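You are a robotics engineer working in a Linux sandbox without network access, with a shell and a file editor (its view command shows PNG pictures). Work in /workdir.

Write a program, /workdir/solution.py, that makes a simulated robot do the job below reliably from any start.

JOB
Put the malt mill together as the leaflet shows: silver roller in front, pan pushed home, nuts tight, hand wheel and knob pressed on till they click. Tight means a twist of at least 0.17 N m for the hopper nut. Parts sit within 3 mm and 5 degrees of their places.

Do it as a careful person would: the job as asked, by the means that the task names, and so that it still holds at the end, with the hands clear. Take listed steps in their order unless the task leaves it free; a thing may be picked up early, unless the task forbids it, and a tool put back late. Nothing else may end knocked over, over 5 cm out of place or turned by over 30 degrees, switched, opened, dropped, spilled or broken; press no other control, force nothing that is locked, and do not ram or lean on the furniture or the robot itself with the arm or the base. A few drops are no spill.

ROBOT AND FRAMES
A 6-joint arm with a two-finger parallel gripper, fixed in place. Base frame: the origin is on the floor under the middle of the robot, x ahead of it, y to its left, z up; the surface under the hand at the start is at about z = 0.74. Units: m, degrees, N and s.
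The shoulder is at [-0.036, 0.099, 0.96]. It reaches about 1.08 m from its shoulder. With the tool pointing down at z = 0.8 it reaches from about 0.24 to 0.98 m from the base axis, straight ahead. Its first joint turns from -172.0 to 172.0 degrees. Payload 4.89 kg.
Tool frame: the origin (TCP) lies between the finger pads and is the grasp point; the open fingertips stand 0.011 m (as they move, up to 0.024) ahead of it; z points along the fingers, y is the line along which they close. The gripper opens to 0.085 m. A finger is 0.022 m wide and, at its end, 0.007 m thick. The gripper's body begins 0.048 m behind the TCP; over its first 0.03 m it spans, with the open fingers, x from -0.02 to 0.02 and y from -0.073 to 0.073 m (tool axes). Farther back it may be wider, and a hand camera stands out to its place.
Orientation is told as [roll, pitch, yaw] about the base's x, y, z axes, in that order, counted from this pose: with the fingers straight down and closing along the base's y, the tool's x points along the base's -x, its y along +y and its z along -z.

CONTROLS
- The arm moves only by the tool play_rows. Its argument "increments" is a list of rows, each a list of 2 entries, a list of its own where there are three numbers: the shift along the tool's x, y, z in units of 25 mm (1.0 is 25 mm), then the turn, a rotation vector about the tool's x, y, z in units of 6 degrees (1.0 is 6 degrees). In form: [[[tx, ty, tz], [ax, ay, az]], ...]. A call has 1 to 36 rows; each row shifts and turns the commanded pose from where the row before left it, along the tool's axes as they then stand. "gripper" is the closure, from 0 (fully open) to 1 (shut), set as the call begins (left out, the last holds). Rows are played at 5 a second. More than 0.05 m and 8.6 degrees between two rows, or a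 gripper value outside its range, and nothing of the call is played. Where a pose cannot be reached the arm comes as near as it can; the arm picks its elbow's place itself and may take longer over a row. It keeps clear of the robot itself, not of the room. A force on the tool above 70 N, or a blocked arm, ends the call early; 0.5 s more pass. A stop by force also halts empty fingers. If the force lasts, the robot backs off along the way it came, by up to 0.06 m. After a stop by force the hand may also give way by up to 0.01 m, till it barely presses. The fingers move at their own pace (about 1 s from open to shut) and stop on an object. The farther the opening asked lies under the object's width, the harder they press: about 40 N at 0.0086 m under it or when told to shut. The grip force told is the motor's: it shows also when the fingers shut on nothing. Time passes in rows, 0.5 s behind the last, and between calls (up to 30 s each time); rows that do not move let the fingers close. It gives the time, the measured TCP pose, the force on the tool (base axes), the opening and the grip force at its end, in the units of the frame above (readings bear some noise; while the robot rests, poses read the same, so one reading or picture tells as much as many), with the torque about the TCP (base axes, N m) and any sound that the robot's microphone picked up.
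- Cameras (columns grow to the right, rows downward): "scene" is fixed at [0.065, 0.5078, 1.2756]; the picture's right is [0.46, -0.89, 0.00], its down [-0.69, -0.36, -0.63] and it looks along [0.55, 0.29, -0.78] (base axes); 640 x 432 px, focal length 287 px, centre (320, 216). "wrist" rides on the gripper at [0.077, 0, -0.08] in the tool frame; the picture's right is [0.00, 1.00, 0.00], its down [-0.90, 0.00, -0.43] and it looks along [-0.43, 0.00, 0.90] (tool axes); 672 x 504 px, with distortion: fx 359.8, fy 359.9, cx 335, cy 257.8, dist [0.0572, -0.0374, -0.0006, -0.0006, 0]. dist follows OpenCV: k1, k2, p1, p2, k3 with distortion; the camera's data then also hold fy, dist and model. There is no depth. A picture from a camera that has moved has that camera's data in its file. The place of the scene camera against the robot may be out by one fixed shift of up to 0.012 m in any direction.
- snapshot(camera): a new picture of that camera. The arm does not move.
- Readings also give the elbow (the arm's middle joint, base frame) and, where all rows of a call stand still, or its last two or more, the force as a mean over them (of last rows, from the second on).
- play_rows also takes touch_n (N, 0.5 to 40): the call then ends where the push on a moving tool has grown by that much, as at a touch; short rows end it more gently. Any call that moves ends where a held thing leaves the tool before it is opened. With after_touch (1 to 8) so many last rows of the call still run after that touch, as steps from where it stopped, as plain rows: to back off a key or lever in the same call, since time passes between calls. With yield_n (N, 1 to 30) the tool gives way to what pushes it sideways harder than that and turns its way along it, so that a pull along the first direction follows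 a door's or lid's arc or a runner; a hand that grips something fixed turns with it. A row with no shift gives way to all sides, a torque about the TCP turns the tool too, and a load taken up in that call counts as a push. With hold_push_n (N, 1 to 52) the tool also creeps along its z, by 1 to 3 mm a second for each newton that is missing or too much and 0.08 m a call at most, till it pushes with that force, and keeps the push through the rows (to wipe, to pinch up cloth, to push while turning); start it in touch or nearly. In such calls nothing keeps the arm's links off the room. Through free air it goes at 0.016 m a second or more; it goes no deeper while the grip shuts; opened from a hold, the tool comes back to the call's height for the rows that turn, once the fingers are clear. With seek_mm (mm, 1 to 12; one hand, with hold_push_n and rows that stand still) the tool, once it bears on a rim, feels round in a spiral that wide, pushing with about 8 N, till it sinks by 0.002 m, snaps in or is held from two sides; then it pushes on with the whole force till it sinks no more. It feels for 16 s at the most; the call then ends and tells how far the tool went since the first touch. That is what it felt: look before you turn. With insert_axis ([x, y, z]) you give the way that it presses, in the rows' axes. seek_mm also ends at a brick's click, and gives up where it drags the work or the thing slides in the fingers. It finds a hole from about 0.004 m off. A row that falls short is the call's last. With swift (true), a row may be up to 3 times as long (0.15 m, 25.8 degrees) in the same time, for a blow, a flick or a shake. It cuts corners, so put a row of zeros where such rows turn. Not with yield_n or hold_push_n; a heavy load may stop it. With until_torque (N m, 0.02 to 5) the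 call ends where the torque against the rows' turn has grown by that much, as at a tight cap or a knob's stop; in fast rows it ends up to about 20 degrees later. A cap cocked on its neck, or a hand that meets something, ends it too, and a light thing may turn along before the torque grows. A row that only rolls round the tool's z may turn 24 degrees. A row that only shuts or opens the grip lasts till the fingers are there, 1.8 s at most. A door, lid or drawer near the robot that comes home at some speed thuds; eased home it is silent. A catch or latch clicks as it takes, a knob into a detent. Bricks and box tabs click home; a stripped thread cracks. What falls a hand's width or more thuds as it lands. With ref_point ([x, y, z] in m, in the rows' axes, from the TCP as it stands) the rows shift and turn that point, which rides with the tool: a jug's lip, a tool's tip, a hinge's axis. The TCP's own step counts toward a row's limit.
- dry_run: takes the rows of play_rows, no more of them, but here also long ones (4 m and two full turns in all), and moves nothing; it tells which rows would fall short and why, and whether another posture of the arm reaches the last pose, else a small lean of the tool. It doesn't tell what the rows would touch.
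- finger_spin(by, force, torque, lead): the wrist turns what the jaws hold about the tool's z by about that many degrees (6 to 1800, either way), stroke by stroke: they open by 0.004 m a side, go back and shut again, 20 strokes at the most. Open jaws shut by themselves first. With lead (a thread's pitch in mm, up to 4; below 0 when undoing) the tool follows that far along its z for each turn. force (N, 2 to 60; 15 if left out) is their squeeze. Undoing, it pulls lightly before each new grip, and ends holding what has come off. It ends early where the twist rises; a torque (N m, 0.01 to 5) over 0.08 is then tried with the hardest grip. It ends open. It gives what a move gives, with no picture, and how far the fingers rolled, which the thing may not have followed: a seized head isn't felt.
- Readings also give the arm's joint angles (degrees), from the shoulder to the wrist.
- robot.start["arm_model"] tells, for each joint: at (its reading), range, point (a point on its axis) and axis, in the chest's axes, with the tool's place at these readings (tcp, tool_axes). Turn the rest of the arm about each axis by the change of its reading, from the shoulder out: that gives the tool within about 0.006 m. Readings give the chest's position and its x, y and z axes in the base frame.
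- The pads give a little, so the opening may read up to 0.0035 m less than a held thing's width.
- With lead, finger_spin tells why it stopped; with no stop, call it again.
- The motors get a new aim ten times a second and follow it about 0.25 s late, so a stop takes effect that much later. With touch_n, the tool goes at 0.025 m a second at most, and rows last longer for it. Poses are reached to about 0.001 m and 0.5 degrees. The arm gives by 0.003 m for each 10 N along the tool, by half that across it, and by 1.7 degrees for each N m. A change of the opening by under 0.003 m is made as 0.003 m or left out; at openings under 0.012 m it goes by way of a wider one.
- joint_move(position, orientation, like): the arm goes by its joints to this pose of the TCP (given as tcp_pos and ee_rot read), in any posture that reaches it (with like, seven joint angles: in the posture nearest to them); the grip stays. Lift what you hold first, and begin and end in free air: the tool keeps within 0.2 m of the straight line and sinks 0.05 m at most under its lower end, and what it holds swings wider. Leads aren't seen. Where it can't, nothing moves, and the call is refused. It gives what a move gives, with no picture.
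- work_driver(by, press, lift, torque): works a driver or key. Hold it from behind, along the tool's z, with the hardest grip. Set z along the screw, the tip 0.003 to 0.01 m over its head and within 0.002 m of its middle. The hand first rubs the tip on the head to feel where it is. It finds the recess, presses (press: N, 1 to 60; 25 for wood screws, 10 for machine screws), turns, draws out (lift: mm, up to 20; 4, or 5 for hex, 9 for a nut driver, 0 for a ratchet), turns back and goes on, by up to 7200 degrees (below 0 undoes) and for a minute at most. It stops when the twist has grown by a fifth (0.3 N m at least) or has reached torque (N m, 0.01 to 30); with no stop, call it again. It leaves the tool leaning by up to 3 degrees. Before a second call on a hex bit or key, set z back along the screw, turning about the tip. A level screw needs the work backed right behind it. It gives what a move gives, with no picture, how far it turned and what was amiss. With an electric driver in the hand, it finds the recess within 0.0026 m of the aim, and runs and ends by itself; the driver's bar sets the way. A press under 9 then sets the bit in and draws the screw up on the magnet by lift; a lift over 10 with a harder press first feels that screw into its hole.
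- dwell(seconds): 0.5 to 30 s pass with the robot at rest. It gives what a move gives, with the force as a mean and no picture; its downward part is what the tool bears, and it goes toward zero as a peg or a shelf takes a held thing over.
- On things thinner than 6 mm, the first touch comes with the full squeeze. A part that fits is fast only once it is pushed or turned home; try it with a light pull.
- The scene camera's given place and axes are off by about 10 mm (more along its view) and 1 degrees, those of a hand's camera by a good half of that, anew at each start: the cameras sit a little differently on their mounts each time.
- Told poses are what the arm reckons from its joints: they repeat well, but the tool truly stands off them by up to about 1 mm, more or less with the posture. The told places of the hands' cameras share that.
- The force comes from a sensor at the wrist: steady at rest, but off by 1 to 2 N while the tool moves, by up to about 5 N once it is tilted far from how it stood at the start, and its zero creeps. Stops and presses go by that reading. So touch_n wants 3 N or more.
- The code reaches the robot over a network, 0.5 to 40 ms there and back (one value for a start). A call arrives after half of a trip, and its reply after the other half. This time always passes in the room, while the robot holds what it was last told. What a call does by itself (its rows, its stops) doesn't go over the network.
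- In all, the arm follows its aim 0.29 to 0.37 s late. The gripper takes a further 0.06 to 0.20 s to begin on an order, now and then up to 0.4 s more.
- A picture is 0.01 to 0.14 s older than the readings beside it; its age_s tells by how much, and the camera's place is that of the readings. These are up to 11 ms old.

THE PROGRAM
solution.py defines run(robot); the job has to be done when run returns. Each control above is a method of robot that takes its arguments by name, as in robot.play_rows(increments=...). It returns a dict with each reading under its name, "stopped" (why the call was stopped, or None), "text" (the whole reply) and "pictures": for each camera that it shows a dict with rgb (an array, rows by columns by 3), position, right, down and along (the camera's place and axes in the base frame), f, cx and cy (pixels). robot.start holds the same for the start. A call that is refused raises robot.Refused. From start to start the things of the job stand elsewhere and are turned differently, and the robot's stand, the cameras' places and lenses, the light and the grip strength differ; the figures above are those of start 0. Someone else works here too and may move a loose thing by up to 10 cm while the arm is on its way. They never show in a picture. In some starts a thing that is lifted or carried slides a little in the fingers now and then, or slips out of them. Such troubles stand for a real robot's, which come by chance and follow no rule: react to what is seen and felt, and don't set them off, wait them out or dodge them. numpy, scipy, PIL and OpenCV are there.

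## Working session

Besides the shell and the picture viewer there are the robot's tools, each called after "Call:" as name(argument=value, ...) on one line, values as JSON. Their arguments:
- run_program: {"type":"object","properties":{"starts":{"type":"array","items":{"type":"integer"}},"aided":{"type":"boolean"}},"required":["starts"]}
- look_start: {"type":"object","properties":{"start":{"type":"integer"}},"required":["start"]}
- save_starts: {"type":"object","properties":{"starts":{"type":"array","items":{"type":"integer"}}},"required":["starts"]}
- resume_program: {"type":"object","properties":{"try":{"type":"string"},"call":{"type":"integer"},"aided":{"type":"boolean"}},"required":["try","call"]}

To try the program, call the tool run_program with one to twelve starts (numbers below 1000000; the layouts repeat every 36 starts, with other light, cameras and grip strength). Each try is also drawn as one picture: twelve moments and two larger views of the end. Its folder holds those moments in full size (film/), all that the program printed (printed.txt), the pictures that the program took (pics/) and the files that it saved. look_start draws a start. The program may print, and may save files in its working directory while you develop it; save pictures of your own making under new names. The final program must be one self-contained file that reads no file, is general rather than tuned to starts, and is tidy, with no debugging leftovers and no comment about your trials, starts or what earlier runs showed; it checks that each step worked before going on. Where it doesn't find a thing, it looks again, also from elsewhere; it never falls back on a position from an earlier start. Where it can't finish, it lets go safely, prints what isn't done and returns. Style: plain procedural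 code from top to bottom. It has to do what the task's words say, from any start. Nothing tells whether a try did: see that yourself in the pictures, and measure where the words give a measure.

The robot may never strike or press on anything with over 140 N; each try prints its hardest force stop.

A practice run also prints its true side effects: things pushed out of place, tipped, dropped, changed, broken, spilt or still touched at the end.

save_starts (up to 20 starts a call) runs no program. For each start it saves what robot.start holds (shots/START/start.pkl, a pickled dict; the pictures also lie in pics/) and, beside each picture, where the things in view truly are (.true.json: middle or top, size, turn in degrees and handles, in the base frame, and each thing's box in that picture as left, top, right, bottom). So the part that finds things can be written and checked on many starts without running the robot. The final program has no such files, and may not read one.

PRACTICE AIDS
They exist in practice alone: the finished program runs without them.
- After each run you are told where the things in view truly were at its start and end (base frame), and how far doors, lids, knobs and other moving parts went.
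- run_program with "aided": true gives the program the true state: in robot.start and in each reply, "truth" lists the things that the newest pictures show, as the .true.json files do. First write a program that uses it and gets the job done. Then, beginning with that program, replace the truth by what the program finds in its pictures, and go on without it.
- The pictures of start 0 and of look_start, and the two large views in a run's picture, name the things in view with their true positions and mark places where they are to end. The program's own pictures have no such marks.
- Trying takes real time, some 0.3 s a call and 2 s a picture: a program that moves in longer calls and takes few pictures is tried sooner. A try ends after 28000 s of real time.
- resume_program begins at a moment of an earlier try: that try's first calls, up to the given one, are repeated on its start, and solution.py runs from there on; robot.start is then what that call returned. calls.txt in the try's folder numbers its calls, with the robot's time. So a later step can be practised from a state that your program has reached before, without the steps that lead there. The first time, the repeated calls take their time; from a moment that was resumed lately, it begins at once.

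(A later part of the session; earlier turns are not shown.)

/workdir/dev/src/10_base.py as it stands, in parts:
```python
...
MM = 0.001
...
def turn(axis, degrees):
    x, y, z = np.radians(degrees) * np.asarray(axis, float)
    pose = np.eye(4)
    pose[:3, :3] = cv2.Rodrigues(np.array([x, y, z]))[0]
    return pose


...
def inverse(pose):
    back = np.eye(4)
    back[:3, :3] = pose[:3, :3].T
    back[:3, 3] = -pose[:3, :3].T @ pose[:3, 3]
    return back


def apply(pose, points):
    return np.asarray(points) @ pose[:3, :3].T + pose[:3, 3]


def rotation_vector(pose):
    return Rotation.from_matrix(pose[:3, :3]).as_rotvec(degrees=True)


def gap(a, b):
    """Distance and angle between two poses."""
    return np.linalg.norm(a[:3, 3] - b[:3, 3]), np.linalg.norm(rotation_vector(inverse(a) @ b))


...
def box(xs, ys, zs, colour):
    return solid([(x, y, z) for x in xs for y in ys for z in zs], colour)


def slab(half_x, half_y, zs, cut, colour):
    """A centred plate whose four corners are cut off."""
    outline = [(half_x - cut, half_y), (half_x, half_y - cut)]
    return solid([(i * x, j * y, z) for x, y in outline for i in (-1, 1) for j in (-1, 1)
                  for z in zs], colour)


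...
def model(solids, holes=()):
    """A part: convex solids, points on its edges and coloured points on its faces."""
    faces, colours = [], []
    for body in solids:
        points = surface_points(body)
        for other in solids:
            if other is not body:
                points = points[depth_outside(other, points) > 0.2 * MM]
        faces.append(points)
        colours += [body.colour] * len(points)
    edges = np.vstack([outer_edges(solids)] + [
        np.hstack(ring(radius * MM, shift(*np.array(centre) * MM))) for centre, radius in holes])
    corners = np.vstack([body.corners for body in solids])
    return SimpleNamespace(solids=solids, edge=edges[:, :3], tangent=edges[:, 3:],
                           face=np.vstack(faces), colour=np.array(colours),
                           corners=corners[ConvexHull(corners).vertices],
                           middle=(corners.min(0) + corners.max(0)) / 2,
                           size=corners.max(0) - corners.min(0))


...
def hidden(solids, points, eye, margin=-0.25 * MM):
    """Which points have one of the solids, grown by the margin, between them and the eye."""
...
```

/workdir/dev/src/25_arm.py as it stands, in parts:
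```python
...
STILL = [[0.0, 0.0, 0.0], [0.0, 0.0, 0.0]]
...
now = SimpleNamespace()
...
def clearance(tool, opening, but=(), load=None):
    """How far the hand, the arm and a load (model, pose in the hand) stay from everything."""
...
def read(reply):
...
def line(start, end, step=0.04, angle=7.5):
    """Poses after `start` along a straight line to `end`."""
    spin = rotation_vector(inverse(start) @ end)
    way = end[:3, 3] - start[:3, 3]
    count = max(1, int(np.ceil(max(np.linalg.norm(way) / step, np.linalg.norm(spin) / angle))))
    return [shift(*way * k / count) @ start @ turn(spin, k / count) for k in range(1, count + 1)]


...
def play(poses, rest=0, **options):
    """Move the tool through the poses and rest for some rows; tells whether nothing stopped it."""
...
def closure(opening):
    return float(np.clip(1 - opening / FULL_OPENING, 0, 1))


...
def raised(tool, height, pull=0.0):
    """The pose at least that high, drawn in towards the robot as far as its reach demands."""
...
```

```bash
cd /workdir && cat dev/src/20_parts.py dev/src/25_arm.py
```

```text
# ---------------------------------------------------------------- the parts
# Each stands on z = 0. The frame's open front faces -y, and its shafts run along x.

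SIDES = (-1, 1)
STUD_X, SLOT_Y, SHAFT_Z, CHEEK_TOP = 64.0, 16.5, 85.0, 113.0


def frame_model():
    solids = [box((-83, 83), (-70, 70), (3, 11), 'green'), box((-29, 29), (48, 54), (11, 59.7), 'green')]
    for side in SIDES:
        xs = side * 29, side * 79
        solids.append(box(xs, (-45, 45), (11, 80), 'green'))
        for a, b in (-45, -22), (-11, 11), (22, 45):
            section = (a, 80), (b, 80), (a, 111), (b, 111), (a + 2, CHEEK_TOP), (b - 2, CHEEK_TOP)
            solids.append(solid([(x, y, z) for x in xs for y, z in section], 'green'))
        solids.append(lathe([(3, CHEEK_TOP), (3, 136)], 'pale', shift(side * STUD_X * MM)))
    return model(solids)


def pan_model():
    solids = [slab(27.3, 50, (0, 2.5), 1.2, 'pale'), box((-5.4, 5.4), (-75.5, -50), (12, 39.5), 'black')]
    for side in SIDES:
        solids.append(box((side * 24.9, side * 27.3), (-48.8, 48.8), (0, 41.7), 'pale'))
        solids.append(box((-26.1, 26.1), (side * 47.6, side * 50), (0, 41.7), 'pale'))
    return model(solids)


def roller_model(colour):
    """Its axis is x, with the collar at +x."""
    axis = shift(z=16 * MM) @ turn(EY, 90)
    return model([lathe([(16, -27), (16, 27)], colour, axis), lathe([(5, -76.3), (5, 81)], 'pale', axis),
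                  lathe([(8, 81), (8, 85)], 'pale', axis), lathe([(4, 85), (4, 97.7)], 'pale', axis)])


def keeper_model():
    legs = [box((-11, 11), (side * 11.8, side * 21.2), (0.5, 21.5), 'yellow') for side in SIDES]
    return model([slab(11, 34, (21.5, 29.5), 2, 'yellow')] + legs, [((0, 0, 29.5), 3.6)])


def hopper_model():
    solids = []
    for side in SIDES:
        wall = (50, 74), (50, 46.5), (13, 0)
        slope = (50, 46.5), (47.2, 47.5), (13, 0), (10.2, 1)
        solids += [
            box((side * 27, side * 76), (-24, 24), (0, 4), 'pale'),
            solid([(side * x, k * y, z) for x in (24.2, 27) for k in SIDES for y, z in wall], 'pale'),
            box((-27, 27), (side * 47.2, side * 50), (46.5, 74), 'pale'),
            solid([(k * 27, side * y, z) for k in SIDES for y, z in slope], 'pale')]
    return model(solids, [((side * STUD_X, 0, 4), 3.6) for side in SIDES])


def guard_model():
    solids = [box((-7.2, 7.2), (-5.6, 5.6), (3.5, 22.7), 'red')]
    solids += [box((-22.5, 22.5), (side * 38, side * 46), (0, 3.5), 'red') for side in SIDES]
    solids += [box((x - 1.8, x + 1.8), (-38, 38), (0, 3.5), 'red') for x in np.linspace(-20.7, 20.7, 5)]
    return model(solids)


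def lid_model():
    return model([box((-28, 28), (-51, 51), (6, 9), 'black'), box((-23, 23), (-46, 46), (0, 6), 'black'),
                  lathe([(9, 9), (9, 25), (7, 27)], 'black')])


def nut_model():
    return model([lathe([(8.5, 0), (8.5, 8)], 'black'),
                  lathe([(12.5, 8), (12.5, 22.7), (11.2, 24)], 'black')])


def knob_model():
    return model([lathe([(14, 0), (14, 24.7), (12.7, 26)], 'yellow')])


def wheel_model():
    """Its handle is at +x."""
    return model([lathe([(40, 0), (40, 9)], 'red'), lathe([(11, 9), (11, 26.8), (9.8, 28)], 'red'),
                  lathe([(6, 9), (6, 38.5), (4.5, 40)], 'black', shift(32 * MM))])


def leaflet_model():
    """A card that leans back from its lower edge, and the prop behind it."""
    card = [(x, y + d, z) for x in (-210, 210) for y, z in ((0, 0), (150, 259)) for d in (0, 2)]
    return model([solid(card, 'pale')])


def hand_solids(opening):
    """Fingers, linkage and body of the gripper in the tool frame, at an opening in mm."""
    inner, tip = opening / 2, fingertip(opening)
    solids = [box((-20, 20), (-38, 38), (-78, -62), 'black'), lathe([(40, -145), (40, -78)], 'black')]
    pad = (inner, tip), (inner + 7, tip), (inner + 13, tip - 28), (inner, tip - 38), (inner + 13, tip - 38)
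    joint = (inner + 2, tip - 38), (inner + 13, tip - 30), (inner + 31, tip - 48), (inner + 2, tip - 51), \
        (inner + 31, tip - 57)
    inner_link = (inner + 1, tip - 41), (inner + 14, tip - 41), (7, -78), (20, -78)
    outer_link = (inner + 31, tip - 50), (inner + 19, tip - 50), (70, -70), (68, -92), (30, -92)
    for side in SIDES:
        for section, half in (pad, 11), (joint, 13.5), (inner_link, 19.5), (outer_link, 12):
            solids.append(solid([(k * half, side * y, z) for k in SIDES for y, z in section], 'black'))
    return solids


def fingertip(opening):
    """How far the fingertips stand ahead of the TCP, in mm, at an opening in mm."""
    return np.sqrt(57.5 ** 2 - (opening / 2 - 5.7) ** 2) - 33.2


@lru_cache(maxsize=None)
def hand_model(opening):
    """The gripper's solids, and spheres (x, y, z, radius) round it, its camera and the wrist."""
    solids = hand_solids(opening)
    skin = [body.corners for body in solids[2:]]
    skin += [along_line(a, b, 6 * MM)[0] for body in solids[2:] for a, b in body.edges]
    skin = np.vstack(skin + [solids[0].corners])
    skin = skin[np.unique((skin / (3 * MM)).round(), axis=0, return_index=True)[1]]
    spheres = [(0, 0, z, 44) for z in (-112, -135, -160, -185)] + [(0, 0, -215, 58), (0, 0, -250, 62)]
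    spheres += [(82, y, -91, 34) for y in (-8, 8)] + [(50, 0, -115, 22)]
    return SimpleNamespace(solids=solids,
                           spheres=np.vstack([np.c_[skin, np.zeros(len(skin))], np.array(spheres) * MM]))


# ---------------------------------------------------------------- the arm

SHOULDER = np.array([0.06, 0.0, 0.96])
UPPER_ARM, FOREARM, SIDE_STEP, WRIST_STEP, WRIST_TO_TCP = 0.425, 0.392, 0.134, 0.1, 0.242
JOINT_LIMITS = np.array([(-165, 165), (-90, 105), (14, 152), (-60, 265), (20, 160), (-170, 170)])
FINGERS_DOWN = turn(EY, 180)
FULL_OPENING = 85.0
STILL = [[0.0, 0.0, 0.0], [0.0, 0.0, 0.0]]

# What the program knows: the robot's last reading, the camera's calibration and the things.
now = SimpleNamespace()


class Failed(Exception):
    """A step did not work."""


class Lost(Failed):
    """The part is no longer in the fingers as it was taken."""


def joints_for(tool):
    """Joint angles for a tool pose with the elbow up, or None out of reach."""
    z = tool[:3, 2]
    wrist = tool[:3, 3] - WRIST_TO_TCP * z - SHOULDER
    radius = np.hypot(*wrist[:2])
    if radius < 0.3:
        return None
    base = np.arctan2(wrist[1], wrist[0]) - np.arcsin(SIDE_STEP / radius)
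    out, side = np.array([np.cos(base), np.sin(base), 0]), np.array([-np.sin(base), np.cos(base), 0])
    link = unit(np.cross(z, side))
    reach, height = (wrist - WRIST_STEP * link) @ out, (wrist - WRIST_STEP * link)[2]
    cosine = (reach ** 2 + height ** 2 - UPPER_ARM ** 2 - FOREARM ** 2) / (2 * UPPER_ARM * FOREARM)
    if abs(cosine) > 1 or reach < 0.2:
        return None
    elbow = np.arccos(cosine)
    lift = np.arctan2(reach, height) - np.arctan2(FOREARM * np.sin(elbow), UPPER_ARM + FOREARM * cosine)
    joints = np.degrees([base, lift, elbow, lift + elbow + np.arctan2(link[2], link @ out),
                         np.arccos(np.clip(z @ side, -1, 1)),
                         np.arctan2(-tool[:3, 0] @ np.cross(z, link), -tool[:3, 0] @ link)])
    return joints if np.all((joints > JOINT_LIMITS[:, 0]) & (joints < JOINT_LIMITS[:, 1])) else None


def arm_chain(joints):
    """Poses of the elbow, the first wrist joint and the tool."""
    base, lift, elbow, pitch, sway, roll = joints
    at_elbow = shift(*SHOULDER) @ turn(EZ, base) @ turn(EY, lift) @ shift(z=UPPER_ARM)
    at_wrist = at_elbow @ turn(EY, elbow) @ shift(z=FOREARM) @ turn(EY, -pitch)
    tool = at_wrist @ shift(WRIST_STEP, SIDE_STEP) @ turn(EX, 90 - sway) @ FINGERS_DOWN
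    return at_elbow, at_wrist, tool @ turn(EZ, roll) @ shift(z=WRIST_TO_TCP)


def outward(point):
    """Heading and distance of a point from the arm's first axis."""
    offset = np.asarray(point[:2]) - SHOULDER[:2]
    return heading(offset), np.linalg.norm(offset)


def polar(direction, radius, z):
    return shift(*SHOULDER[:2]) @ turn(EZ, direction) @ shift(radius, 0, z)


def distance_to(things, spheres):
    """The least distance between spheres (x, y, z, radius) and the things, up to 4 cm."""
    least = 0.04
    for thing in things:
        if thing.pose is None:
            continue
        local = apply(inverse(thing.pose), spheres[:, :3])
        near = (np.abs(local - thing.model.middle) - thing.model.size / 2).max(axis=1) - spheres[:, 3] < least
        if near.any():
            for body in thing.model.solids:
                least = min(least, (depth_outside(body, local[near]) - spheres[near, 3]).min())
    return least


def part_spheres(part, pose):
    points = apply(pose, np.vstack([part.corners, part.edge[::4]]))
    return np.c_[points, np.zeros(len(points))]


def inside_by(outline, points):
    return -(np.atleast_2d(points)[:, :2] @ outline[:, :2].T + outline[:, 2]).max(axis=1)


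def clearance(tool, opening, but=(), load=None):
    """How far the hand, the arm and a load (model, pose in the hand) stay from everything."""
    joints = joints_for(tool)
    if joints is None:
        return -1.0
    hand = hand_model(round(opening)).spheres
    at_elbow, at_wrist, _ = arm_chain(joints)
    arm = [at_wrist[:3, 3], apply(at_wrist, [0, SIDE_STEP, 0]), (at_elbow[:3, 3] + at_wrist[:3, 3]) / 2]
    spheres = np.vstack([np.c_[apply(tool, hand[:, :3]), hand[:, 3]], np.c_[arm, [0.065] * 3]])
    if now.room is not None and (inside_by(now.room, spheres) - spheres[:, 3]).min() < -0.03:
        return -1.0
    if load is not None:
        spheres = np.vstack([spheres, part_spheres(load[0], tool @ load[1])])
    things = [thing for thing in now.things if thing is not now.held and not any(thing is b for b in but)]
    return min((spheres[:, 2] - spheres[:, 3]).min() - now.table, distance_to(things, spheres))


def read(reply):
    now.reply = reply
    now.tool = shift(*reply['tcp_pos'])
    now.tool[:3, :3] = Rotation.from_euler('xyz', reply['ee_rot'], degrees=True).as_matrix()
    now.tool = now.tool @ FINGERS_DOWN
    now.opening = reply['grip_width'] / MM
    now.force, now.torque = np.array(reply['force']), np.array(reply['torque'])
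    return reply


def line(start, end, step=0.04, angle=7.5):
    """Poses after `start` along a straight line to `end`."""
    spin = rotation_vector(inverse(start) @ end)
    way = end[:3, 3] - start[:3, 3]
    count = max(1, int(np.ceil(max(np.linalg.norm(way) / step, np.linalg.norm(spin) / angle))))
    return [shift(*way * k / count) @ start @ turn(spin, k / count) for k in range(1, count + 1)]


def swing(start, end):
    """Poses after `start` as the joints turn evenly to `end`."""
    first, last = joints_for(start), joints_for(end)
    poses, previous = [], start
    for share in np.linspace(0, 1, 121)[1:]:
        pose = arm_chain(first + share * (last - first))[2]
        distance, angle = gap(previous, pose)
        if distance > 0.033 or angle > 5.5:
            poses += line(previous, pose, 0.048, 8.4)
            previous = pose
    return poses + line(previous, end)


def play(poses, rest=0, **options):
    """Move the tool through the poses and rest for some rows; tells whether nothing stopped it."""
    steps = [inverse(a) @ b for a, b in zip([now.tool] + poses, poses)]
    rows = [[(step[:3, 3] / 0.025).tolist(), (rotation_vector(step) / 6).tolist()] for step in steps]
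    rows += [STILL] * rest
    for first in range(0, len(rows), 36):
        if read(now.robot.play_rows(increments=rows[first:first + 36], **options))['stopped']:
            return False
    return True


def move(goal, step=0.04, **options):
    return play(line(now.tool, goal, step), **options)


def closure(opening):
    return float(np.clip(1 - opening / FULL_OPENING, 0, 1))


def set_fingers(opening):
    play([], rest=1, gripper=closure(opening))


def raised(tool, height, pull=0.0):
    """The pose at least that high, drawn in towards the robot as far as its reach demands."""
    direction, radius = outward(tool[:3, 3])
    inward = -turn(EZ, direction)[:3, 0]
    for way in np.arange(min(pull, max(radius - 0.55, 0)), 0.4, 0.02):
        pose = shift(*(way * inward + max(height - tool[2, 3], 0) * EZ)) @ tool
        if joints_for(pose) is not None:
            return pose
    return None


def route(goal, opening, margin):
    """The lowest clear way to the goal: up, across by the joints and down."""
    load = None if now.held is None else (now.held.model, now.in_hand)
    if joints_for(goal) is None:
        return None
    at_ends = min(clearance(pose, opening, load=load) for pose in (now.tool, goal))
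    lowest = min(now.tool[2, 3], goal[2, 3])
    for height in np.r_[lowest, np.arange(lowest + 0.02, now.table + 0.46, 0.025)]:
        for pull in 0.0, 0.12, 0.3:
            up, over = raised(now.tool, height, pull), raised(goal, height, pull)
            if up is None or over is None:
                continue
            if min(clearance(pose, opening, load=load) for pose in (up, over)) < margin:
                continue
            rise, across, sink = line(now.tool, up), swing(up, over), line(over, goal)
            if all(clearance(pose, opening, load=load) >= margin for pose in across) and all(
                    clearance(pose, opening, load=load) >= min(at_ends, 0.003) - 0.001 for pose in rise + sink):
                return [pose for pose in rise if gap(now.tool, up)[0] > MM] + across + \
                    [pose for pose in sink if gap(over, goal)[0] > MM]
    return None


def travel(goal, opening=None):
    """Go to a pose clear of everything known, with the fingers set to an opening on the way."""
    widest = now.opening if opening is None else max(opening, now.opening)
    poses = route(goal, widest, 0.018) or route(goal, widest, 0.006)
    if poses is None:
        raise Failed('no clear way for the arm')
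    options = {} if opening is None else {'gripper': closure(opening)}
    if not play(poses, rest=1, **options):
        raise Failed('the arm was stopped on its way: %s' % now.reply['stopped'])


def camera_aim(target, distance, direction, dip):
    """The tool pose whose camera looks at a point along a heading, dipping under the level."""
    tool = turn(EZ, direction) @ turn(EY, dip - 64.5) @ FINGERS_DOWN
    return shift(*(target - apply(tool, [0.077 - 0.43 * distance, 0, -0.08 + 0.903 * distance]))) @ tool
```

```bash
cd /workdir && cat dev/src/30_fit.py dev/src/35_view.py dev/dbg.py dev/load.py dev/e5.py dev/lay.py
```

```text
# ---------------------------------------------------------------- pictures and edge fitting

def project(view, points):
    """Pixels of base-frame points."""
    local = apply(inverse(view.pose), points)
    depth = np.maximum(local[:, 2], 1e-4)
    x, y = local[:, 0] / depth, local[:, 1] / depth
    k1, k2, p1, p2, k3 = view.dist
    r2 = np.minimum(x * x + y * y, 2.0)
    scale = 1 + r2 * (k1 + r2 * (k2 + r2 * k3))
    u = x * scale + 2 * p1 * x * y + p2 * (r2 + 2 * x * x)
    v = y * scale + p1 * (r2 + 2 * y * y) + 2 * p2 * x * y
    pixels = np.c_[u, v] * view.focal + view.centre
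    pixels[(local[:, 2] < 0.01) | (r2 >= 2.0)] = -1000
    return pixels


def in_picture(view, pixels, border=4):
    rows, columns = view.free.shape
    u, v = np.round(pixels).astype(int).T
    inside = (u >= border) & (u < columns - border) & (v >= border) & (v < rows - border)
    inside[inside] = view.free[v[inside], u[inside]]
    return inside


def sample(image, pixels):
    pixels = pixels.astype(np.float32)
    return cv2.remap(image, pixels[..., 0], pixels[..., 1], cv2.INTER_LINEAR,
                     borderMode=cv2.BORDER_REPLICATE)


def seen(view, part, pose, points, others=()):
    """Which of a part's points show in the picture; others lists (model, pose) in the way."""
    placed = apply(pose, points)
    shown = in_picture(view, project(view, placed))
    eye = view.pose[:3, 3]
    shown[shown] = ~hidden(part.solids, points[shown], apply(inverse(pose), eye))
    for other, other_pose in others:
        back = inverse(other_pose)
        shown[shown] = ~hidden(other.solids, apply(back, placed[shown]), apply(back, eye), MM)
    return shown


def visible_edges(view, part, pose, others=()):
    grazing = outline_of_round_solids(part, apply(inverse(pose), view.pose[:3, 3]))
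    points = np.vstack([part.edge, grazing[:, :3]])
    tangents = np.vstack([part.tangent, grazing[:, 3:]])
    shown = seen(view, part, pose, points, others)
    return points[shown], tangents[shown]


def measure_edges(view, pose, points, tangents, reach):
    """Search across each edge point for the picture's edge: pixels, normals, offsets, strength."""
    pixels = project(view, apply(pose, points))
    along = unit(project(view, apply(pose, points + 0.5 * MM * tangents)) - pixels)
    normals = np.c_[-along[:, 1], along[:, 0]]
    steps = np.arange(-np.ceil(reach) - 1.5, np.ceil(reach) + 1.51, 0.5)
    across = pixels[:, None] + steps[None, :, None] * normals[:, None]
    profile = sum(sample(view.smooth, across + k * along[:, None]) for k in (-1.5, 0, 1.5)) / 3
    slope = np.linalg.norm(profile[:, 2:] - profile[:, :-2], axis=2)
    left, centre, right = slope[:, :-2], slope[:, 1:-1], slope[:, 2:]
    peak = (centre >= left) & (centre > right)
    nearness = np.exp(-0.5 * (steps[2:-2] / (0.6 * reach)) ** 2)
    best = np.argmax(peak * np.sqrt(centre) * nearness, axis=1)
    index = np.arange(len(best)), best
    a, b, c = left[index], centre[index], right[index]
    offsets = steps[2:-2][best] + 0.25 * np.clip((a - c) / (a - 2 * b + c - 1e-6), -1, 1)
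    return pixels, normals, offsets, b * peak[index]


def edge_weights(view, offsets, strength, reach):
    clear = np.clip((strength - 2.0 * view.noise) / (4.0 * view.noise + 6.0), 0, 1)
    return clear / (1 + (offsets / (0.25 * reach)) ** 2)


def edge_jacobian(view, placed, normals, pivot):
    """How far edge points move along their normals per shift and turn about a pivot pose."""
    pixels = project(view, placed)
    by_shift = np.stack([((project(view, placed + 1e-5 * axis) - pixels) * normals).sum(1) / 1e-5
                         for axis in pivot[:3, :3].T], axis=1)
    return np.c_[by_shift, np.cross(apply(inverse(pivot), placed), by_shift)]


def fit(views, part, pose, spread, reaches=(8, 6, 4, 3, 2, 2), others=(), axes=None):
    """Refine a part's pose on the edges in the pictures.

    spread holds how far the part may be from the given pose: three shifts in metres and three
    turns in degrees, along the axes of the pose `axes` (the base's if left out).
    Returns the pose and the share of its visible edges that lie on edges of the pictures.
    """
    spread = np.r_[spread[:3], np.radians(spread[3:])] + 1e-9
    pivot = np.eye(4) if axes is None else axes.copy()
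    moved, share = np.zeros(6), 0.0
    for reach in reaches:
        edges = [visible_edges(view, part, pose, others) for view in views]
        if sum(len(points) for points, _ in edges) < 15:
            return pose, 0.0
        for _ in range(2):
            pivot[:3, 3] = apply(pose, part.middle)
            matrix, vector, matched = np.eye(6), -moved / spread, []
            for view, (points, tangents) in zip(views, edges):
                if not len(points):
                    continue
                _, normals, offsets, strength = measure_edges(view, pose, points, tangents, reach)
                weights = edge_weights(view, offsets, strength, reach)
                jacobian = edge_jacobian(view, apply(pose, points), normals, pivot) * spread
                matrix += jacobian.T @ (jacobian * weights[:, None])
                vector += jacobian.T @ (weights * offsets)
                matched.append((np.abs(offsets) < 1.0) & (strength > 3.0 * view.noise))
            step = np.linalg.solve(matrix, vector) * spread
            moved += step
            pose = pivot @ twist(step) @ inverse(pivot) @ pose
            share = np.concatenate(matched).mean()
    return pose, share


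def outline(view, body, pose):
    """The convex outline of a solid in a picture, in sixteenths of a pixel, or None."""
    pixels = project(view, apply(pose, body.corners))
    pixels = pixels[pixels[:, 0] > -999]
    return cv2.convexHull((16 * pixels).astype(np.int32)) if len(pixels) > 2 else None


def silhouette(view, placed, grow=0):
    """A mask of the pixels that the (model, pose) pairs cover."""
    mask = np.zeros(view.smooth.shape[:2], np.uint8)
    for part, pose in placed:
        for body in part.solids:
            hull = outline(view, body, pose)
            if hull is not None:
                cv2.fillConvexPoly(mask, hull, 1, shift=4)
    return cv2.dilate(mask, np.ones((2 * grow + 1, 2 * grow + 1), np.uint8)) > 0


def make_view(picture):
    told = shift(*picture['position'])
    told[:3, :3] = Rotation.from_matrix(np.c_[picture['right'], picture['down'], picture['along']]).as_matrix()
    smooth = cv2.GaussianBlur(picture['rgb'].astype(np.float32), (0, 0), 0.6)
    grain = np.linalg.norm(np.diff(cv2.blur(smooth, (1, 3)), axis=1), axis=2)
    focal = np.array([picture['f'], picture.get('fy', picture['f'])], float)
    return SimpleNamespace(told=told, pose=told, told_focal=focal, focal=focal, smooth=smooth,
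                           centre=np.array([picture['cx'], picture['cy']], float),
                           dist=np.array(picture.get('dist', np.zeros(5)), float), hand=[], colours=None,
                           free=np.ones(smooth.shape[:2], bool), noise=max(np.percentile(grain, 35), 0.5))


def mount(view):
    """Give a wrist view the camera's calibration."""
    view.pose, view.focal = view.told @ now.mount, view.told_focal * now.zoom


def look():
    """A picture from the wrist camera."""
    view = make_view(now.robot.snapshot(camera='wrist')['pictures']['wrist'])
    view.tool, view.hand = now.tool, [(hand_model(round(now.opening)), now.tool)]
    mount(view)
    return view


import pickle as _pk
_look=look; _n=[0]
def look():
    pic=now.robot.snapshot(camera='wrist')
    _pk.dump(dict(pic=pic['pictures']['wrist'],tool=now.tool,opening=now.opening,truth=pic.get('truth'),mount=now.mount,zoom=now.zoom),open('v%03d.pkl'%_n[0],'wb'))
    if _n[0]==0: print(pic.keys(),pic['text'])
    view = make_view(pic['pictures']['wrist']); view.n=_n[0]; _n[0]+=1
    view.tool, view.hand = now.tool, [(hand_model(round(now.opening)), now.tool)]
    mount(view)
    return view
import glob,pickle,time,sys
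sys.path.insert(0,'/workdir/dev')
for f in sorted(glob.glob('/workdir/dev/src/*.py')): exec(compile(open(f).read(),f,'exec'))
from mont import mont
def L(p): return pickle.load(open(p,'rb'))
def loadview(p,own=False):
    d=L(p);v=make_view(d['pic']);v.rgb=d['pic']['rgb'];v.tool=d['tool'];v.hand=[(hand_model(round(d['opening'])),d['tool'])];v.truth=d.get('truth');v.d=d
    if own: now.mount,now.zoom=d['mount'],d['zoom']
    mount(v);return v
def draw(view,items,s=1,pad=15,gain=1.3,size=None,full=False,others=()):
    px=np.vstack([project(view,apply(p,visible_edges(view,m,p,others)[0])) for m,p in items]+[np.zeros((0,2))])
    if full or not len(px): x0,y0,x1,y1=0,0,672,504
    else: x0,y0=np.maximum(px.min(0)-pad,0).astype(int);x1,y1=(px.max(0)+pad).astype(int)
    im=view.rgb[y0:y1,x0:x1,::-1]
    if size: s=size/max(im.shape[:2])
    im=cv2.resize(np.clip(im*gain,0,255).astype(np.uint8),None,fx=s,fy=s,interpolation=cv2.INTER_CUBIC if s>1 else cv2.INTER_AREA)
    for u,v in (px-[x0,y0]+0.5)*s-0.5: cv2.circle(im,(int(u*16),int(v*16)),12 if s>1.5 else 6,(255,0,255),-1,cv2.LINE_AA,4)
    return im
now.things,now.held,now.room,now.table,now.mount,now.zoom=[],None,None,0.74,np.eye(4),1.0

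def run(robot):
    now.robot,now.things,now.held,now.room,now.table,now.mount,now.zoom=robot,[],None,None,0.74,np.eye(4),1.0
    read(robot.start)
    t=[t for t in robot.start['truth'] if t['name']=='mill frame'][0]
    F=np.array(t['centre']);az,r=outward(F)
    now.things=[SimpleNamespace(model=frame_model(),pose=shift(F[0],F[1],.74)@turn(EZ,t['yaw']))]
    S=[(az+d,0.5,1.13) for d in (-36,-12,12,36)]+[(az+d,0.72,1.08) for d in (36,12,-12,-30)]
    for a,r,z in S:
        travel(polar(a,r,z)@FINGERS_DOWN); look()
    for da,el,d in ((0,60,.35),(-115,64,.22),(-50,45,.24),(0,30,.25),(0,80,.22),(50,45,.24),(115,64,.22)):
        goal=camera_aim(F,d,az+da,el)
        try: travel(goal)
        except Failed as e: print(da,el,e); continue
        a=now.tool; look()
        if robot.start['time_s']==0 and da in(-50,50):
            read(robot.dwell(seconds=0.5)); b=now.tool
            read(robot.dwell(seconds=2)); c=now.tool
            move(goal); e=now.tool
            move(goal); f=now.tool
            print([tuple(np.round(np.array(gap(goal,x))*[1e3,1],2).tolist()) for x in (a,b,c,e,f)])
import json,pickle,numpy as np
def things(s):
    T={}
    for c in ('scene','wrist'):
        for t in json.load(open(f'/workdir/shots/{s}/pics/000_{c}.true.json'))['things']:
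            T[(t['name'],tuple(t['centre']))]=t
    return list(T.values())
if __name__=='__main__':
  print('s  frame r, relyaw | wheelEnd knobEnd | radii')
  for s in range(36):
    T=things(s)
    f=[t for t in T if t['name']=='mill frame'][0]
    B=np.array([0.06,0]); c=np.array(f['centre'][:2]); y=np.radians(f['yaw'])
    ex=np.array([np.cos(y),np.sin(y)]);ey=np.array([-ex[1],ex[0]])
    az=np.degrees(np.arctan2(*(c-B)[::-1]))
    r=lambda p:np.linalg.norm(np.array(p[:2])-B)
    out=[]
    for t in T[1:]:
        if r(t['centre'])>0.85 or r(t['centre'])<0.42:
            a=np.degrees(np.arctan2(t['centre'][1],t['centre'][0]-0.06))
            out.append('%s %.2f(%d)'%(t['name'].split()[-1] if 'roller' not in t['name'][-6:] else t['name'][:4],r(t['centre']),(t['yaw']-a+90)%180-90))
    near=min(np.linalg.norm(np.array(t['centre'][:2])-c) for t in T[1:])
    print(s,'%.2f %4d | %.2f %.2f |'%(r(c),(f['yaw']-az+180)%360-180,r(c+0.1*ex-0.017*ey),r(c-0.1*ex+0.017*ey)),'near %.2f'%near,out,set(t['tilt'] for t in T), [t['name'] for t in T[13:]])
```

```bash
cd /workdir && cat dev/dims.py dev/mont.py && python3 dev/lay.py && python3 -c "
import json
d=json.load(open('shots/0/pics/000_scene.true.json'))
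for t in d['things']: print(t)
print([k for k in d])"
```

```text
import sys;sys.path.insert(0,'/workdir/dev')
import pickle
exec(open('/workdir/dev/src/10_base.py').read()); exec(open('/workdir/dev/src/30_fit.py').read())
from scipy.spatial import cKDTree
from mont import mont
def L(p): return pickle.load(open(p,'rb'))
def mkview(pic,mount=np.eye(4)):
    T=np.eye(4);T[:3,:3]=Rotation.from_matrix(np.array([pic['right'],pic['down'],pic['along']]).T).as_matrix();T[:3,3]=pic['position']
    im=pic['rgb'].astype(np.float32)
    sm=cv2.GaussianBlur(im,(0,0),0.6)
    free=np.ones(im.shape[:2],np.uint8)
    cv2.fillPoly(free,[np.array([(0,410),(160,308),(205,308),(205,380),(130,504),(0,504)]),np.array([(672,410),(505,308),(458,308),(458,380),(535,504),(672,504)])],0)
    return SimpleNamespace(told=T,pose=T@mount,dist=np.array(pic['dist']),focal=np.array([pic['f'],pic['fy']]),centre=np.array([pic['cx'],pic['cy']]),smooth=sm,rgb=pic['rgb'],free=free>0,noise=1.3)
def draw(view,items,s=3,pad=15,gain=1.4,size=None):
    px=np.vstack([project(view,apply(p,visible_edges(view,m,p)[0])) for m,p in items])
    x0,y0=np.maximum(px.min(0)-pad,0).astype(int);x1,y1=(px.max(0)+pad).astype(int)
    im=view.rgb[y0:y1,x0:x1,::-1]
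    if size: s=size/max(im.shape[:2])
    im=cv2.resize(np.clip(im*gain,0,255).astype(np.uint8),None,fx=s,fy=s,interpolation=cv2.INTER_CUBIC)
    for u,v in (px-[x0,y0]+0.5)*s-0.5: cv2.circle(im,(int(u*16),int(v*16)),16,(255,0,255),-1,cv2.LINE_AA,4)
    return im
def bundle(views,build,D,free,pose,mount,fit_mount=False,pose_dof=(0,1,5),reaches=(10,8,6,4,3,2,2),intr=False):
    D=dict(D)
    for reach in reaches:
        for v in views: v.pose=v.told@mount
        m=build(D);obs=[]
        for v in views:
            P,Tn=visible_edges(v,m,pose)
            px,n,o,st=measure_edges(v,pose,P,Tn,reach)
            obs.append((P,Tn,px,n,o,edge_weights(v,o,st,reach)))
        cols=[]
        for k in free:
            D2=dict(D);D2[k]+=0.05;m2=build(D2);col=[]
            for v,(P,Tn,px,n,o,w) in zip(views,obs):
                gz=outline_of_round_solids(m2,apply(inverse(pose),v.pose[:3,3]))
                P2=np.vstack([m2.edge,gz[:,:3]]);T2=np.vstack([m2.tangent,gz[:,3:]])
                d,idx=cKDTree(P2).query(P,k=12)
                dv=P2[idx]-P[:,None];dv=dv-(dv*T2[idx]).sum(2,keepdims=True)*T2[idx]
                cost=np.linalg.norm(dv,axis=2)+(1-np.abs((T2[idx]*Tn[:,None]).sum(2)))*0.02
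                b=cost.argmin(1);dv=dv[np.arange(len(P)),b];dv[np.linalg.norm(dv,axis=1)>0.12e-3]=0
                col.append(((project(v,apply(pose,P+dv))-px)*n).sum(1)/0.05)
            cols.append(np.concatenate(col))
        piv=np.eye(4);piv[:3,3]=pose[:3,3]
        Jp=np.vstack([edge_jacobian(v,apply(pose,ob[0]),ob[3],piv) for v,ob in zip(views,obs)])*1e-3
        cols+=[Jp[:,i] for i in pose_dof]
        if fit_mount:
            Jm=np.vstack([-edge_jacobian(v,apply(pose,ob[0]),ob[3],v.pose) for v,ob in zip(views,obs)])*1e-3
            cols+=list(Jm.T)
        if intr:
            cols.append(np.concatenate([((ob[2]-v.centre)*ob[3]).sum(1)/360 for v,ob in zip(views,obs)]))
        J=np.array(cols).T;o=np.concatenate([ob[4] for ob in obs]);w=np.concatenate([ob[5] for ob in obs])
        x=np.linalg.solve(J.T@(J*w[:,None])+np.diag([2.0]*len(free)+[0.01]*(J.shape[1]-len(free))),J.T@(w*o))
        for i,k in enumerate(free): D[k]+=x[i]
        st=np.zeros(6);st[list(pose_dof)]=x[len(free):len(free)+len(pose_dof)]*1e-3
        pose=piv@twist(st)@inverse(piv)@pose
        if fit_mount: mount=mount@twist(x[len(free)+len(pose_dof):][:6]*1e-3)
        if intr:
            for v in views: v.focal=v.focal*(1+x[-1]/360)
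    for v in views: v.pose=v.told@mount
    print('rms %.2f  in1 %.2f'%(np.sqrt((w*o*o).sum()/w.sum()),(np.abs(o)<1).mean()),{k:round(float(D[k]),2) for k in free},pose[:3,3].round(4),round(heading(pose[:3,0]),2), views[0].focal if intr else '')
    return D,pose,mount
def frame(D):
    S=[box((-D['bx'],D['bx']),(-D['by'],D['by']),(0,D['bz']),'green'),box((-D['wx'],D['wx']),(D['wy0'],D['wy1']),(D['bz'],D['wz']),'green')]
    for s in (-1,1):
        xs=(s*D['x0'],s*D['x1'])
        S.append(box(xs,(-D['cy'],D['cy']),(D['bz'],D['sz']),'green'))
        for y0,y1 in ((-D['cy'],-D['s1']),(-D['s0'],D['s0']),(D['s1'],D['cy'])):
            S.append(solid([(x,y,z) for x in xs for y,z in ((y0,D['sz']),(y1,D['sz']),(y0,D['top']-D['ch']),(y1,D['top']-D['ch']),(y0+D['cw'],D['top']),(y1-D['cw'],D['top']))],'green'))
        S.append(lathe([(D['r'],D['top']),(D['r'],D['st'])],'pale',shift(s*D['sx']*MM)))
    return model(S,)
import pickle,numpy as np,cv2,sys
def mont(ims,cols):
    h=max(i.shape[0] for i in ims);w=max(i.shape[1] for i in ims)
    rows=(len(ims)+cols-1)//cols
    M=np.zeros((rows*h,cols*w,3),np.uint8)
    for k,i in enumerate(ims):
        r,c=divmod(k,cols);M[r*h:r*h+i.shape[0],c*w:c*w+i.shape[1]]=i
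    return M
if __name__=='__main__':
  for g in range(3):
    ims=[]
    for s in range(g*12,g*12+12):
        d=pickle.load(open(f'shots/{s}/start.pkl','rb'))
        im=d['pictures']['scene']['rgb'][:,:,::-1].copy()
        cv2.putText(im,str(s),(5,25),0,1,(0,255,255),2)
        ims.append(im)
    cv2.imwrite(f'dev/scenes{g}.png',mont(ims,3))
s  frame r, relyaw | wheelEnd knobEnd | radii
0 0.73   72 | 0.79 0.69 | near 0.12 ['hopper 0.92(-1)', 'lid 0.95(-77)'] {0, 90} ['roller rest']
1 0.72   82 | 0.76 0.70 | near 0.13 ['hopper 0.94(-48)', 'lid 0.89(51)'] {0, 90} []
2 0.78  -23 | 0.86 0.69 | near 0.17 ['hopper 0.93(-44)', 'lid 0.96(38)'] {0, 90} []
3 0.68 -150 | 0.59 0.78 | near 0.19 ['knob 0.89(-23)'] {0, 90} ['roller rest']
4 0.82  168 | 0.72 0.91 | near 0.16 ['hopper 0.92(74)'] {0, 90} ['roller rest']
5 0.72  -25 | 0.80 0.64 | near 0.14 ['hopper 0.88(-23)', 'guard 0.86(59)', 'knob 0.96(2)'] {0, 90} []
6 0.67   20 | 0.77 0.57 | near 0.14 ['knob 0.88(13)'] {0, 90} []
7 0.70   62 | 0.76 0.64 | near 0.18 ['keeper 0.41(30)', 'hopper 0.90(-54)'] {0, 90} []
8 0.69    0 | 0.79 0.59 | near 0.16 ['hopper 0.94(13)', 'knob 0.89(63)'] {0, 90} []
9 0.63 -144 | 0.54 0.72 | near 0.18 ['lid 0.87(42)'] {0, 90} []
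10 0.75 -161 | 0.65 0.85 | near 0.19 ['idle 0.89(9)', 'lid 0.91(44)'] {0, 90} []
11 0.71  -12 | 0.80 0.61 | near 0.17 ['hopper 0.86(18)', 'knob 0.92(36)'] {0, 90} []
12 0.76   70 | 0.81 0.71 | near 0.13 ['hopper 0.91(64)', 'lid 0.86(-40)', 'knob 0.99(-77)'] {0, 90} []
13 0.76 -115 | 0.70 0.82 | near 0.15 ['keeper 0.90(-53)', 'hopper 0.99(63)', 'lid 0.87(13)'] {0, 90} []
14 0.73  174 | 0.63 0.82 | near 0.16 ['lid 0.85(58)'] {0, 90} []
15 0.74  -97 | 0.71 0.77 | near 0.19 [] {0, 90} []
16 0.80 -107 | 0.76 0.85 | near 0.14 ['keeper 0.86(-75)', 'hopper 0.97(7)'] {0, 90} []
17 0.68 -169 | 0.57 0.78 | near 0.13 [] {0, 90} []
18 0.68   98 | 0.69 0.69 | near 0.14 ['hopper 0.89(-72)', 'lid 0.94(-33)'] {0, 90} []
19 0.76  106 | 0.75 0.78 | near 0.14 ['idle 0.88(-12)', 'hopper 1.00(0)', 'guard 0.97(72)', 'knob 0.87(58)'] {0, 90} []
20 0.72    3 | 0.82 0.62 | near 0.18 ['hopper 0.91(23)'] {0, 90} []
21 0.82 -109 | 0.78 0.88 | near 0.13 ['hopper 1.00(47)', 'guard 0.93(-65)', 'knob 0.89(-69)'] {0, 90} []
22 0.75  -85 | 0.75 0.76 | near 0.15 ['idle 0.89(14)', 'hopper 0.94(-79)', 'guard 0.98(-38)'] {0, 90} []
23 0.67 -120 | 0.61 0.74 | near 0.18 ['keeper 0.40(14)', 'nut 0.42(-60)'] {0, 90} []
24 0.75  -93 | 0.73 0.78 | near 0.15 ['hopper 0.88(-7)'] {0, 90} []
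25 0.79  -48 | 0.84 0.74 | near 0.15 ['idle 0.86(-8)', 'hopper 1.01(-75)', 'lid 0.88(52)', 'knob 0.86(-86)'] {0, 90} []
26 0.74  174 | 0.65 0.84 | near 0.16 ['guard 0.87(-4)'] {0, 90} []
27 0.62 -110 | 0.58 0.68 | near 0.18 ['knob 0.91(63)'] {0, 90} []
28 0.67  -29 | 0.75 0.59 | near 0.15 ['hopper 0.85(1)'] {0, 90} []
29 0.69   84 | 0.72 0.67 | near 0.15 ['hopper 0.86(5)', 'guard 0.94(-43)'] {0, 90} []
30 0.70  -95 | 0.68 0.73 | near 0.17 ['idle 0.87(41)', 'hopper 0.89(-35)'] {0, 90} []
31 0.68  177 | 0.58 0.78 | near 0.14 ['guard 0.91(-47)'] {0, 90} []
32 0.80  -99 | 0.77 0.84 | near 0.14 ['hopper 1.00(-33)', 'lid 0.89(-7)'] {0, 90} []
33 0.69  -51 | 0.74 0.64 | near 0.15 [] {0, 90} ['roller rest']
34 0.80  -59 | 0.84 0.77 | near 0.20 ['idle 0.90(-1)', 'hopper 0.91(75)', 'lid 0.91(10)'] {0, 90} []
35 0.77 -109 | 0.72 0.82 | near 0.16 [] {0, 90} ['roller rest']
{'name': 'mill frame', 'centre': [0.434, 0.632, 0.808], 'size': [0.166, 0.14, 0.137], 'yaw': 132.0, 'tilt': 0, 'foot_top_z': [0.74, 0.877], 'box': [310, 168, 404, 258]}
{'name': 'grist pan', 'centre': [0.172, 0.571, 0.761], 'size': [0.055, 0.126, 0.042], 'yaw': -66.0, 'tilt': 0, 'foot_top_z': [0.74, 0.782], 'box': [302, 303, 340, 391]}
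{'name': 'drive roller', 'centre': [0.59, 0.418, 0.762], 'size': [0.032, 0.032, 0.175], 'yaw': -161.0, 'tilt': 90, 'foot_top_z': [0.745, 0.779], 'box': [428, 195, 511, 211]}
{'name': 'idle roller', 'centre': [0.661, 0.466, 0.762], 'size': [0.032, 0.032, 0.175], 'yaw': -161.0, 'tilt': 90, 'foot_top_z': [0.745, 0.779], 'box': [417, 170, 493, 185]}
{'name': 'bearing keeper', 'centre': [0.409, 0.417, 0.755], 'size': [0.022, 0.068, 0.03], 'yaw': -35.0, 'tilt': 0, 'foot_top_z': [0.74, 0.77], 'box': [435, 251, 469, 286]}
{'name': 'bearing keeper', 'centre': [0.45, 0.372, 0.755], 'size': [0.022, 0.068, 0.03], 'yaw': 142.0, 'tilt': 0, 'foot_top_z': [0.74, 0.77], 'box': [464, 244, 498, 278]}
{'name': 'malt hopper', 'centre': [0.312, 0.882, 0.777], 'size': [0.152, 0.1, 0.074], 'yaw': -107.0, 'tilt': 0, 'foot_top_z': [0.74, 0.814], 'box': [192, 182, 258, 248]}
{'name': 'finger guard', 'centre': [0.085, 0.678, 0.751], 'size': [0.046, 0.092, 0.023], 'yaw': 65.0, 'tilt': 0, 'foot_top_z': [0.74, 0.763], 'box': [208, 337, 271, 399]}
{'name': 'hopper lid', 'centre': [0.029, 0.952, 0.753], 'size': [0.056, 0.102, 0.027], 'yaw': -166.0, 'tilt': 0, 'foot_top_z': [0.74, 0.767], 'box': [64, 297, 133, 340]}
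{'name': 'hopper nut', 'centre': [0.244, 0.493, 0.752], 'size': [0.025, 0.025, 0.024], 'yaw': 148.0, 'tilt': 0, 'foot_top_z': [0.74, 0.764], 'box': [374, 321, 391, 339]}
{'name': 'hopper nut', 'centre': [0.314, 0.597, 0.752], 'size': [0.025, 0.025, 0.024], 'yaw': -80.0, 'tilt': 0, 'foot_top_z': [0.74, 0.764], 'box': [337, 263, 351, 278]}
{'name': 'hand wheel', 'centre': [0.494, 0.232, 0.76], 'size': [0.08, 0.08, 0.04], 'yaw': 112.0, 'tilt': 0, 'foot_top_z': [0.74, 0.78], 'box': [532, 258, 582, 298]}
{'name': 'roller knob', 'centre': [0.167, 0.801, 0.753], 'size': [0.028, 0.028, 0.026], 'yaw': -26.0, 'tilt': 0, 'foot_top_z': [0.74, 0.766], 'box': [204, 279, 223, 299]}
{'name': 'roller rest', 'centre': [0.626, 0.442, 0.745], 'size': [0.07, 0.14, 0.011], 'yaw': -71.0, 'tilt': 0, 'foot_top_z': [0.74, 0.751], 'box': [441, 172, 479, 221]}
['time_s', 'things']
```

View /workdir/start0/pics/000_scene.png

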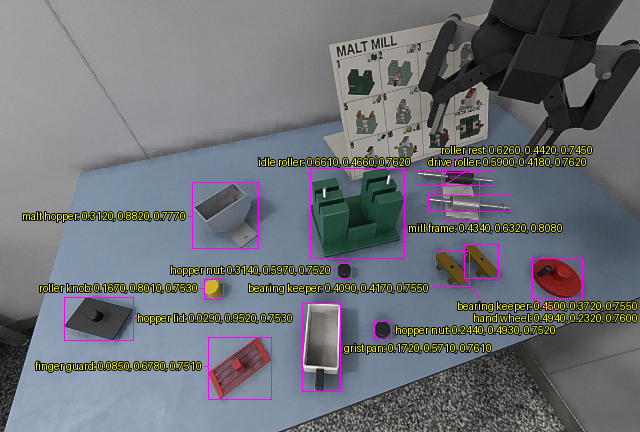

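View /workdir/start0/pics/000_wrist.png

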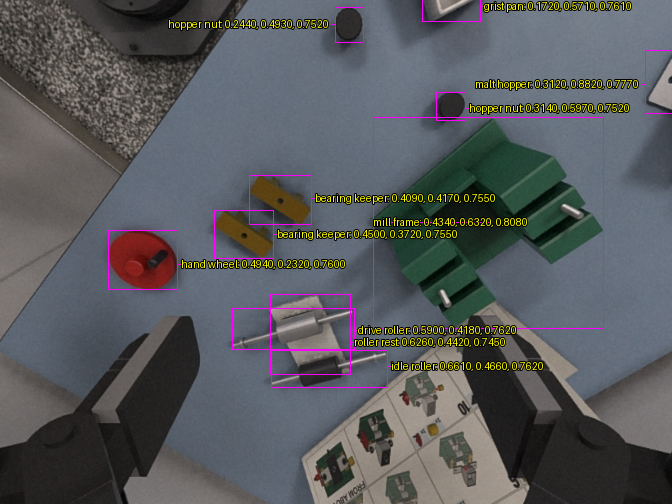

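```bash
cd /workdir && python3 - <<'EOF'
import re
p='dev/src/10_base.py'; s=open(p).read()
s=s.replace("""    corners = np.vstack([body.corners for body in solids])
    return SimpleNamespace(solids=solids, edge=edges[:, :3], tangent=edges[:, 3:],
                           face=np.vstack(faces), colour=np.array(colours),
                           corners=corners[ConvexHull(corners).vertices],
""","""    corners = np.vstack([body.corners for body in solids])
    return SimpleNamespace(solids=solids, edge=edges[:, :3], tangent=edges[:, 3:],
                           face=np.vstack(faces), colour=np.array(colours), bound=bounding_box(solids),
                           corners=corners[ConvexHull(corners).vertices],
""")
s=s.replace('''def slab(''','''def bounding_box(solids):
    corners = np.vstack([body.corners for body in solids]) / MM
    return box(*zip(corners.min(0), corners.max(0)), None)


def slab(''',1)
open(p,'w').write(s)

p='dev/src/20_parts.py'; s=open(p).read()
s=s.replace("""    return SimpleNamespace(solids=solids,
""","""    return SimpleNamespace(solids=solids, bound=bounding_box(solids),
""")
s=s.replace('''def leaflet_model():''','''def rest_model():
    return model([box((-35, 35), (-70, 70), (0, 11), 'pale')])


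def leaflet_model():''')
open(p,'w').write(s)

p='dev/src/30_fit.py'; s=open(p).read()
s=s.replace("""    for other, other_pose in others:
        back = inverse(other_pose)
        shown[shown] = ~hidden(other.solids, apply(back, placed[shown]), apply(back, eye), MM)
    return shown
""","""    for other, other_pose in view.hand + list(others):
        if other is not part:
            back = inverse(other_pose)
            local, local_eye = apply(back, placed), apply(back, eye)
            near = shown & hidden([other.bound], local, local_eye, MM)
            if near.any():
                shown[near] = ~hidden(other.solids, local[near], local_eye, 0.7 * MM)
    return shown
""")
open(p,'w').write(s)

p='dev/src/25_arm.py'; s=open(p).read()
a=s.index('def play('); b=s.index('def closure(')
s=s[:a]+'''def play(poses, rest=0, **options):
    """Aim the tool through the poses and rest for some rows; tells whether nothing stopped it."""
    steps = [inverse(a) @ b for a, b in zip([now.aim] + poses, poses)]
    rows = [[(step[:3, 3] / 0.025).tolist(), (rotation_vector(step) / 6).tolist()] for step in steps]
    rows += [STILL] * rest
    for first in range(0, len(rows), 36):
        if read(now.robot.play_rows(increments=rows[first:first + 36], **options))['stopped']:
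            now.aim = now.tool
            return False
    now.aim = poses[-1] if poses else now.aim
    return True


def move(goal, step=0.04, **options):
    return play(line(now.aim, goal, step), **options)


def settle(goal):
    """Go to a pose in free air and take out what the arm misses it by, in its smallest steps."""
    move(goal, 0.01, rest=1)
    for _ in range(3):
        way = np.round((goal[:3, 3] - now.tool[:3, 3]) / MM * 0.85) * MM
        spin = np.round(rotation_vector(goal @ inverse(now.tool)) / 0.5 * 0.8) * 0.5
        if not way.any() and not spin.any():
            break
        aim = turn(spin, 1.0) @ now.aim
        aim[:3, 3] = now.aim[:3, 3] + way
        move(aim, rest=1)
    now.aim = now.aim.copy()
    now.aim[:3, 3] = goal[:3, 3]


'''+s[b:]
s=s.replace("""min(clearance(pose, opening, load=load) for pose in (now.tool, goal))
    lowest = min(now.tool[2, 3], goal[2, 3])""","""min(clearance(pose, opening, load=load) for pose in (now.aim, goal))
    lowest = min(now.aim[2, 3], goal[2, 3])""")
s=s.replace("raised(now.tool, height, pull)","raised(now.aim, height, pull)").replace("line(now.tool, up), swing","line(now.aim, up), swing").replace("gap(now.tool, up)[0]","gap(now.aim, up)[0]")
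open(p,'w').write(s)
EOF
cat runs/010_start1/printed.txt | head -40; cat runs/010_start1/calls.txt | head; cat runs/007_start17/printed.txt | cut -c1-600 | head -30
```

```text
1 3.9 s play_rows
2 4.7 s play_rows
3 5.6 s play_rows
4 6.4 s play_rows
5 7.3 s play_rows
6 8.1 s play_rows
7 9.0 s play_rows
8 9.8 s play_rows
9 10.7 s play_rows
10 11.5 s play_rows
STOP stopped in row 5: the force on the tool passed its limit at 70 N (the readings are from after the stop); the commanded pose is now the measured one
```

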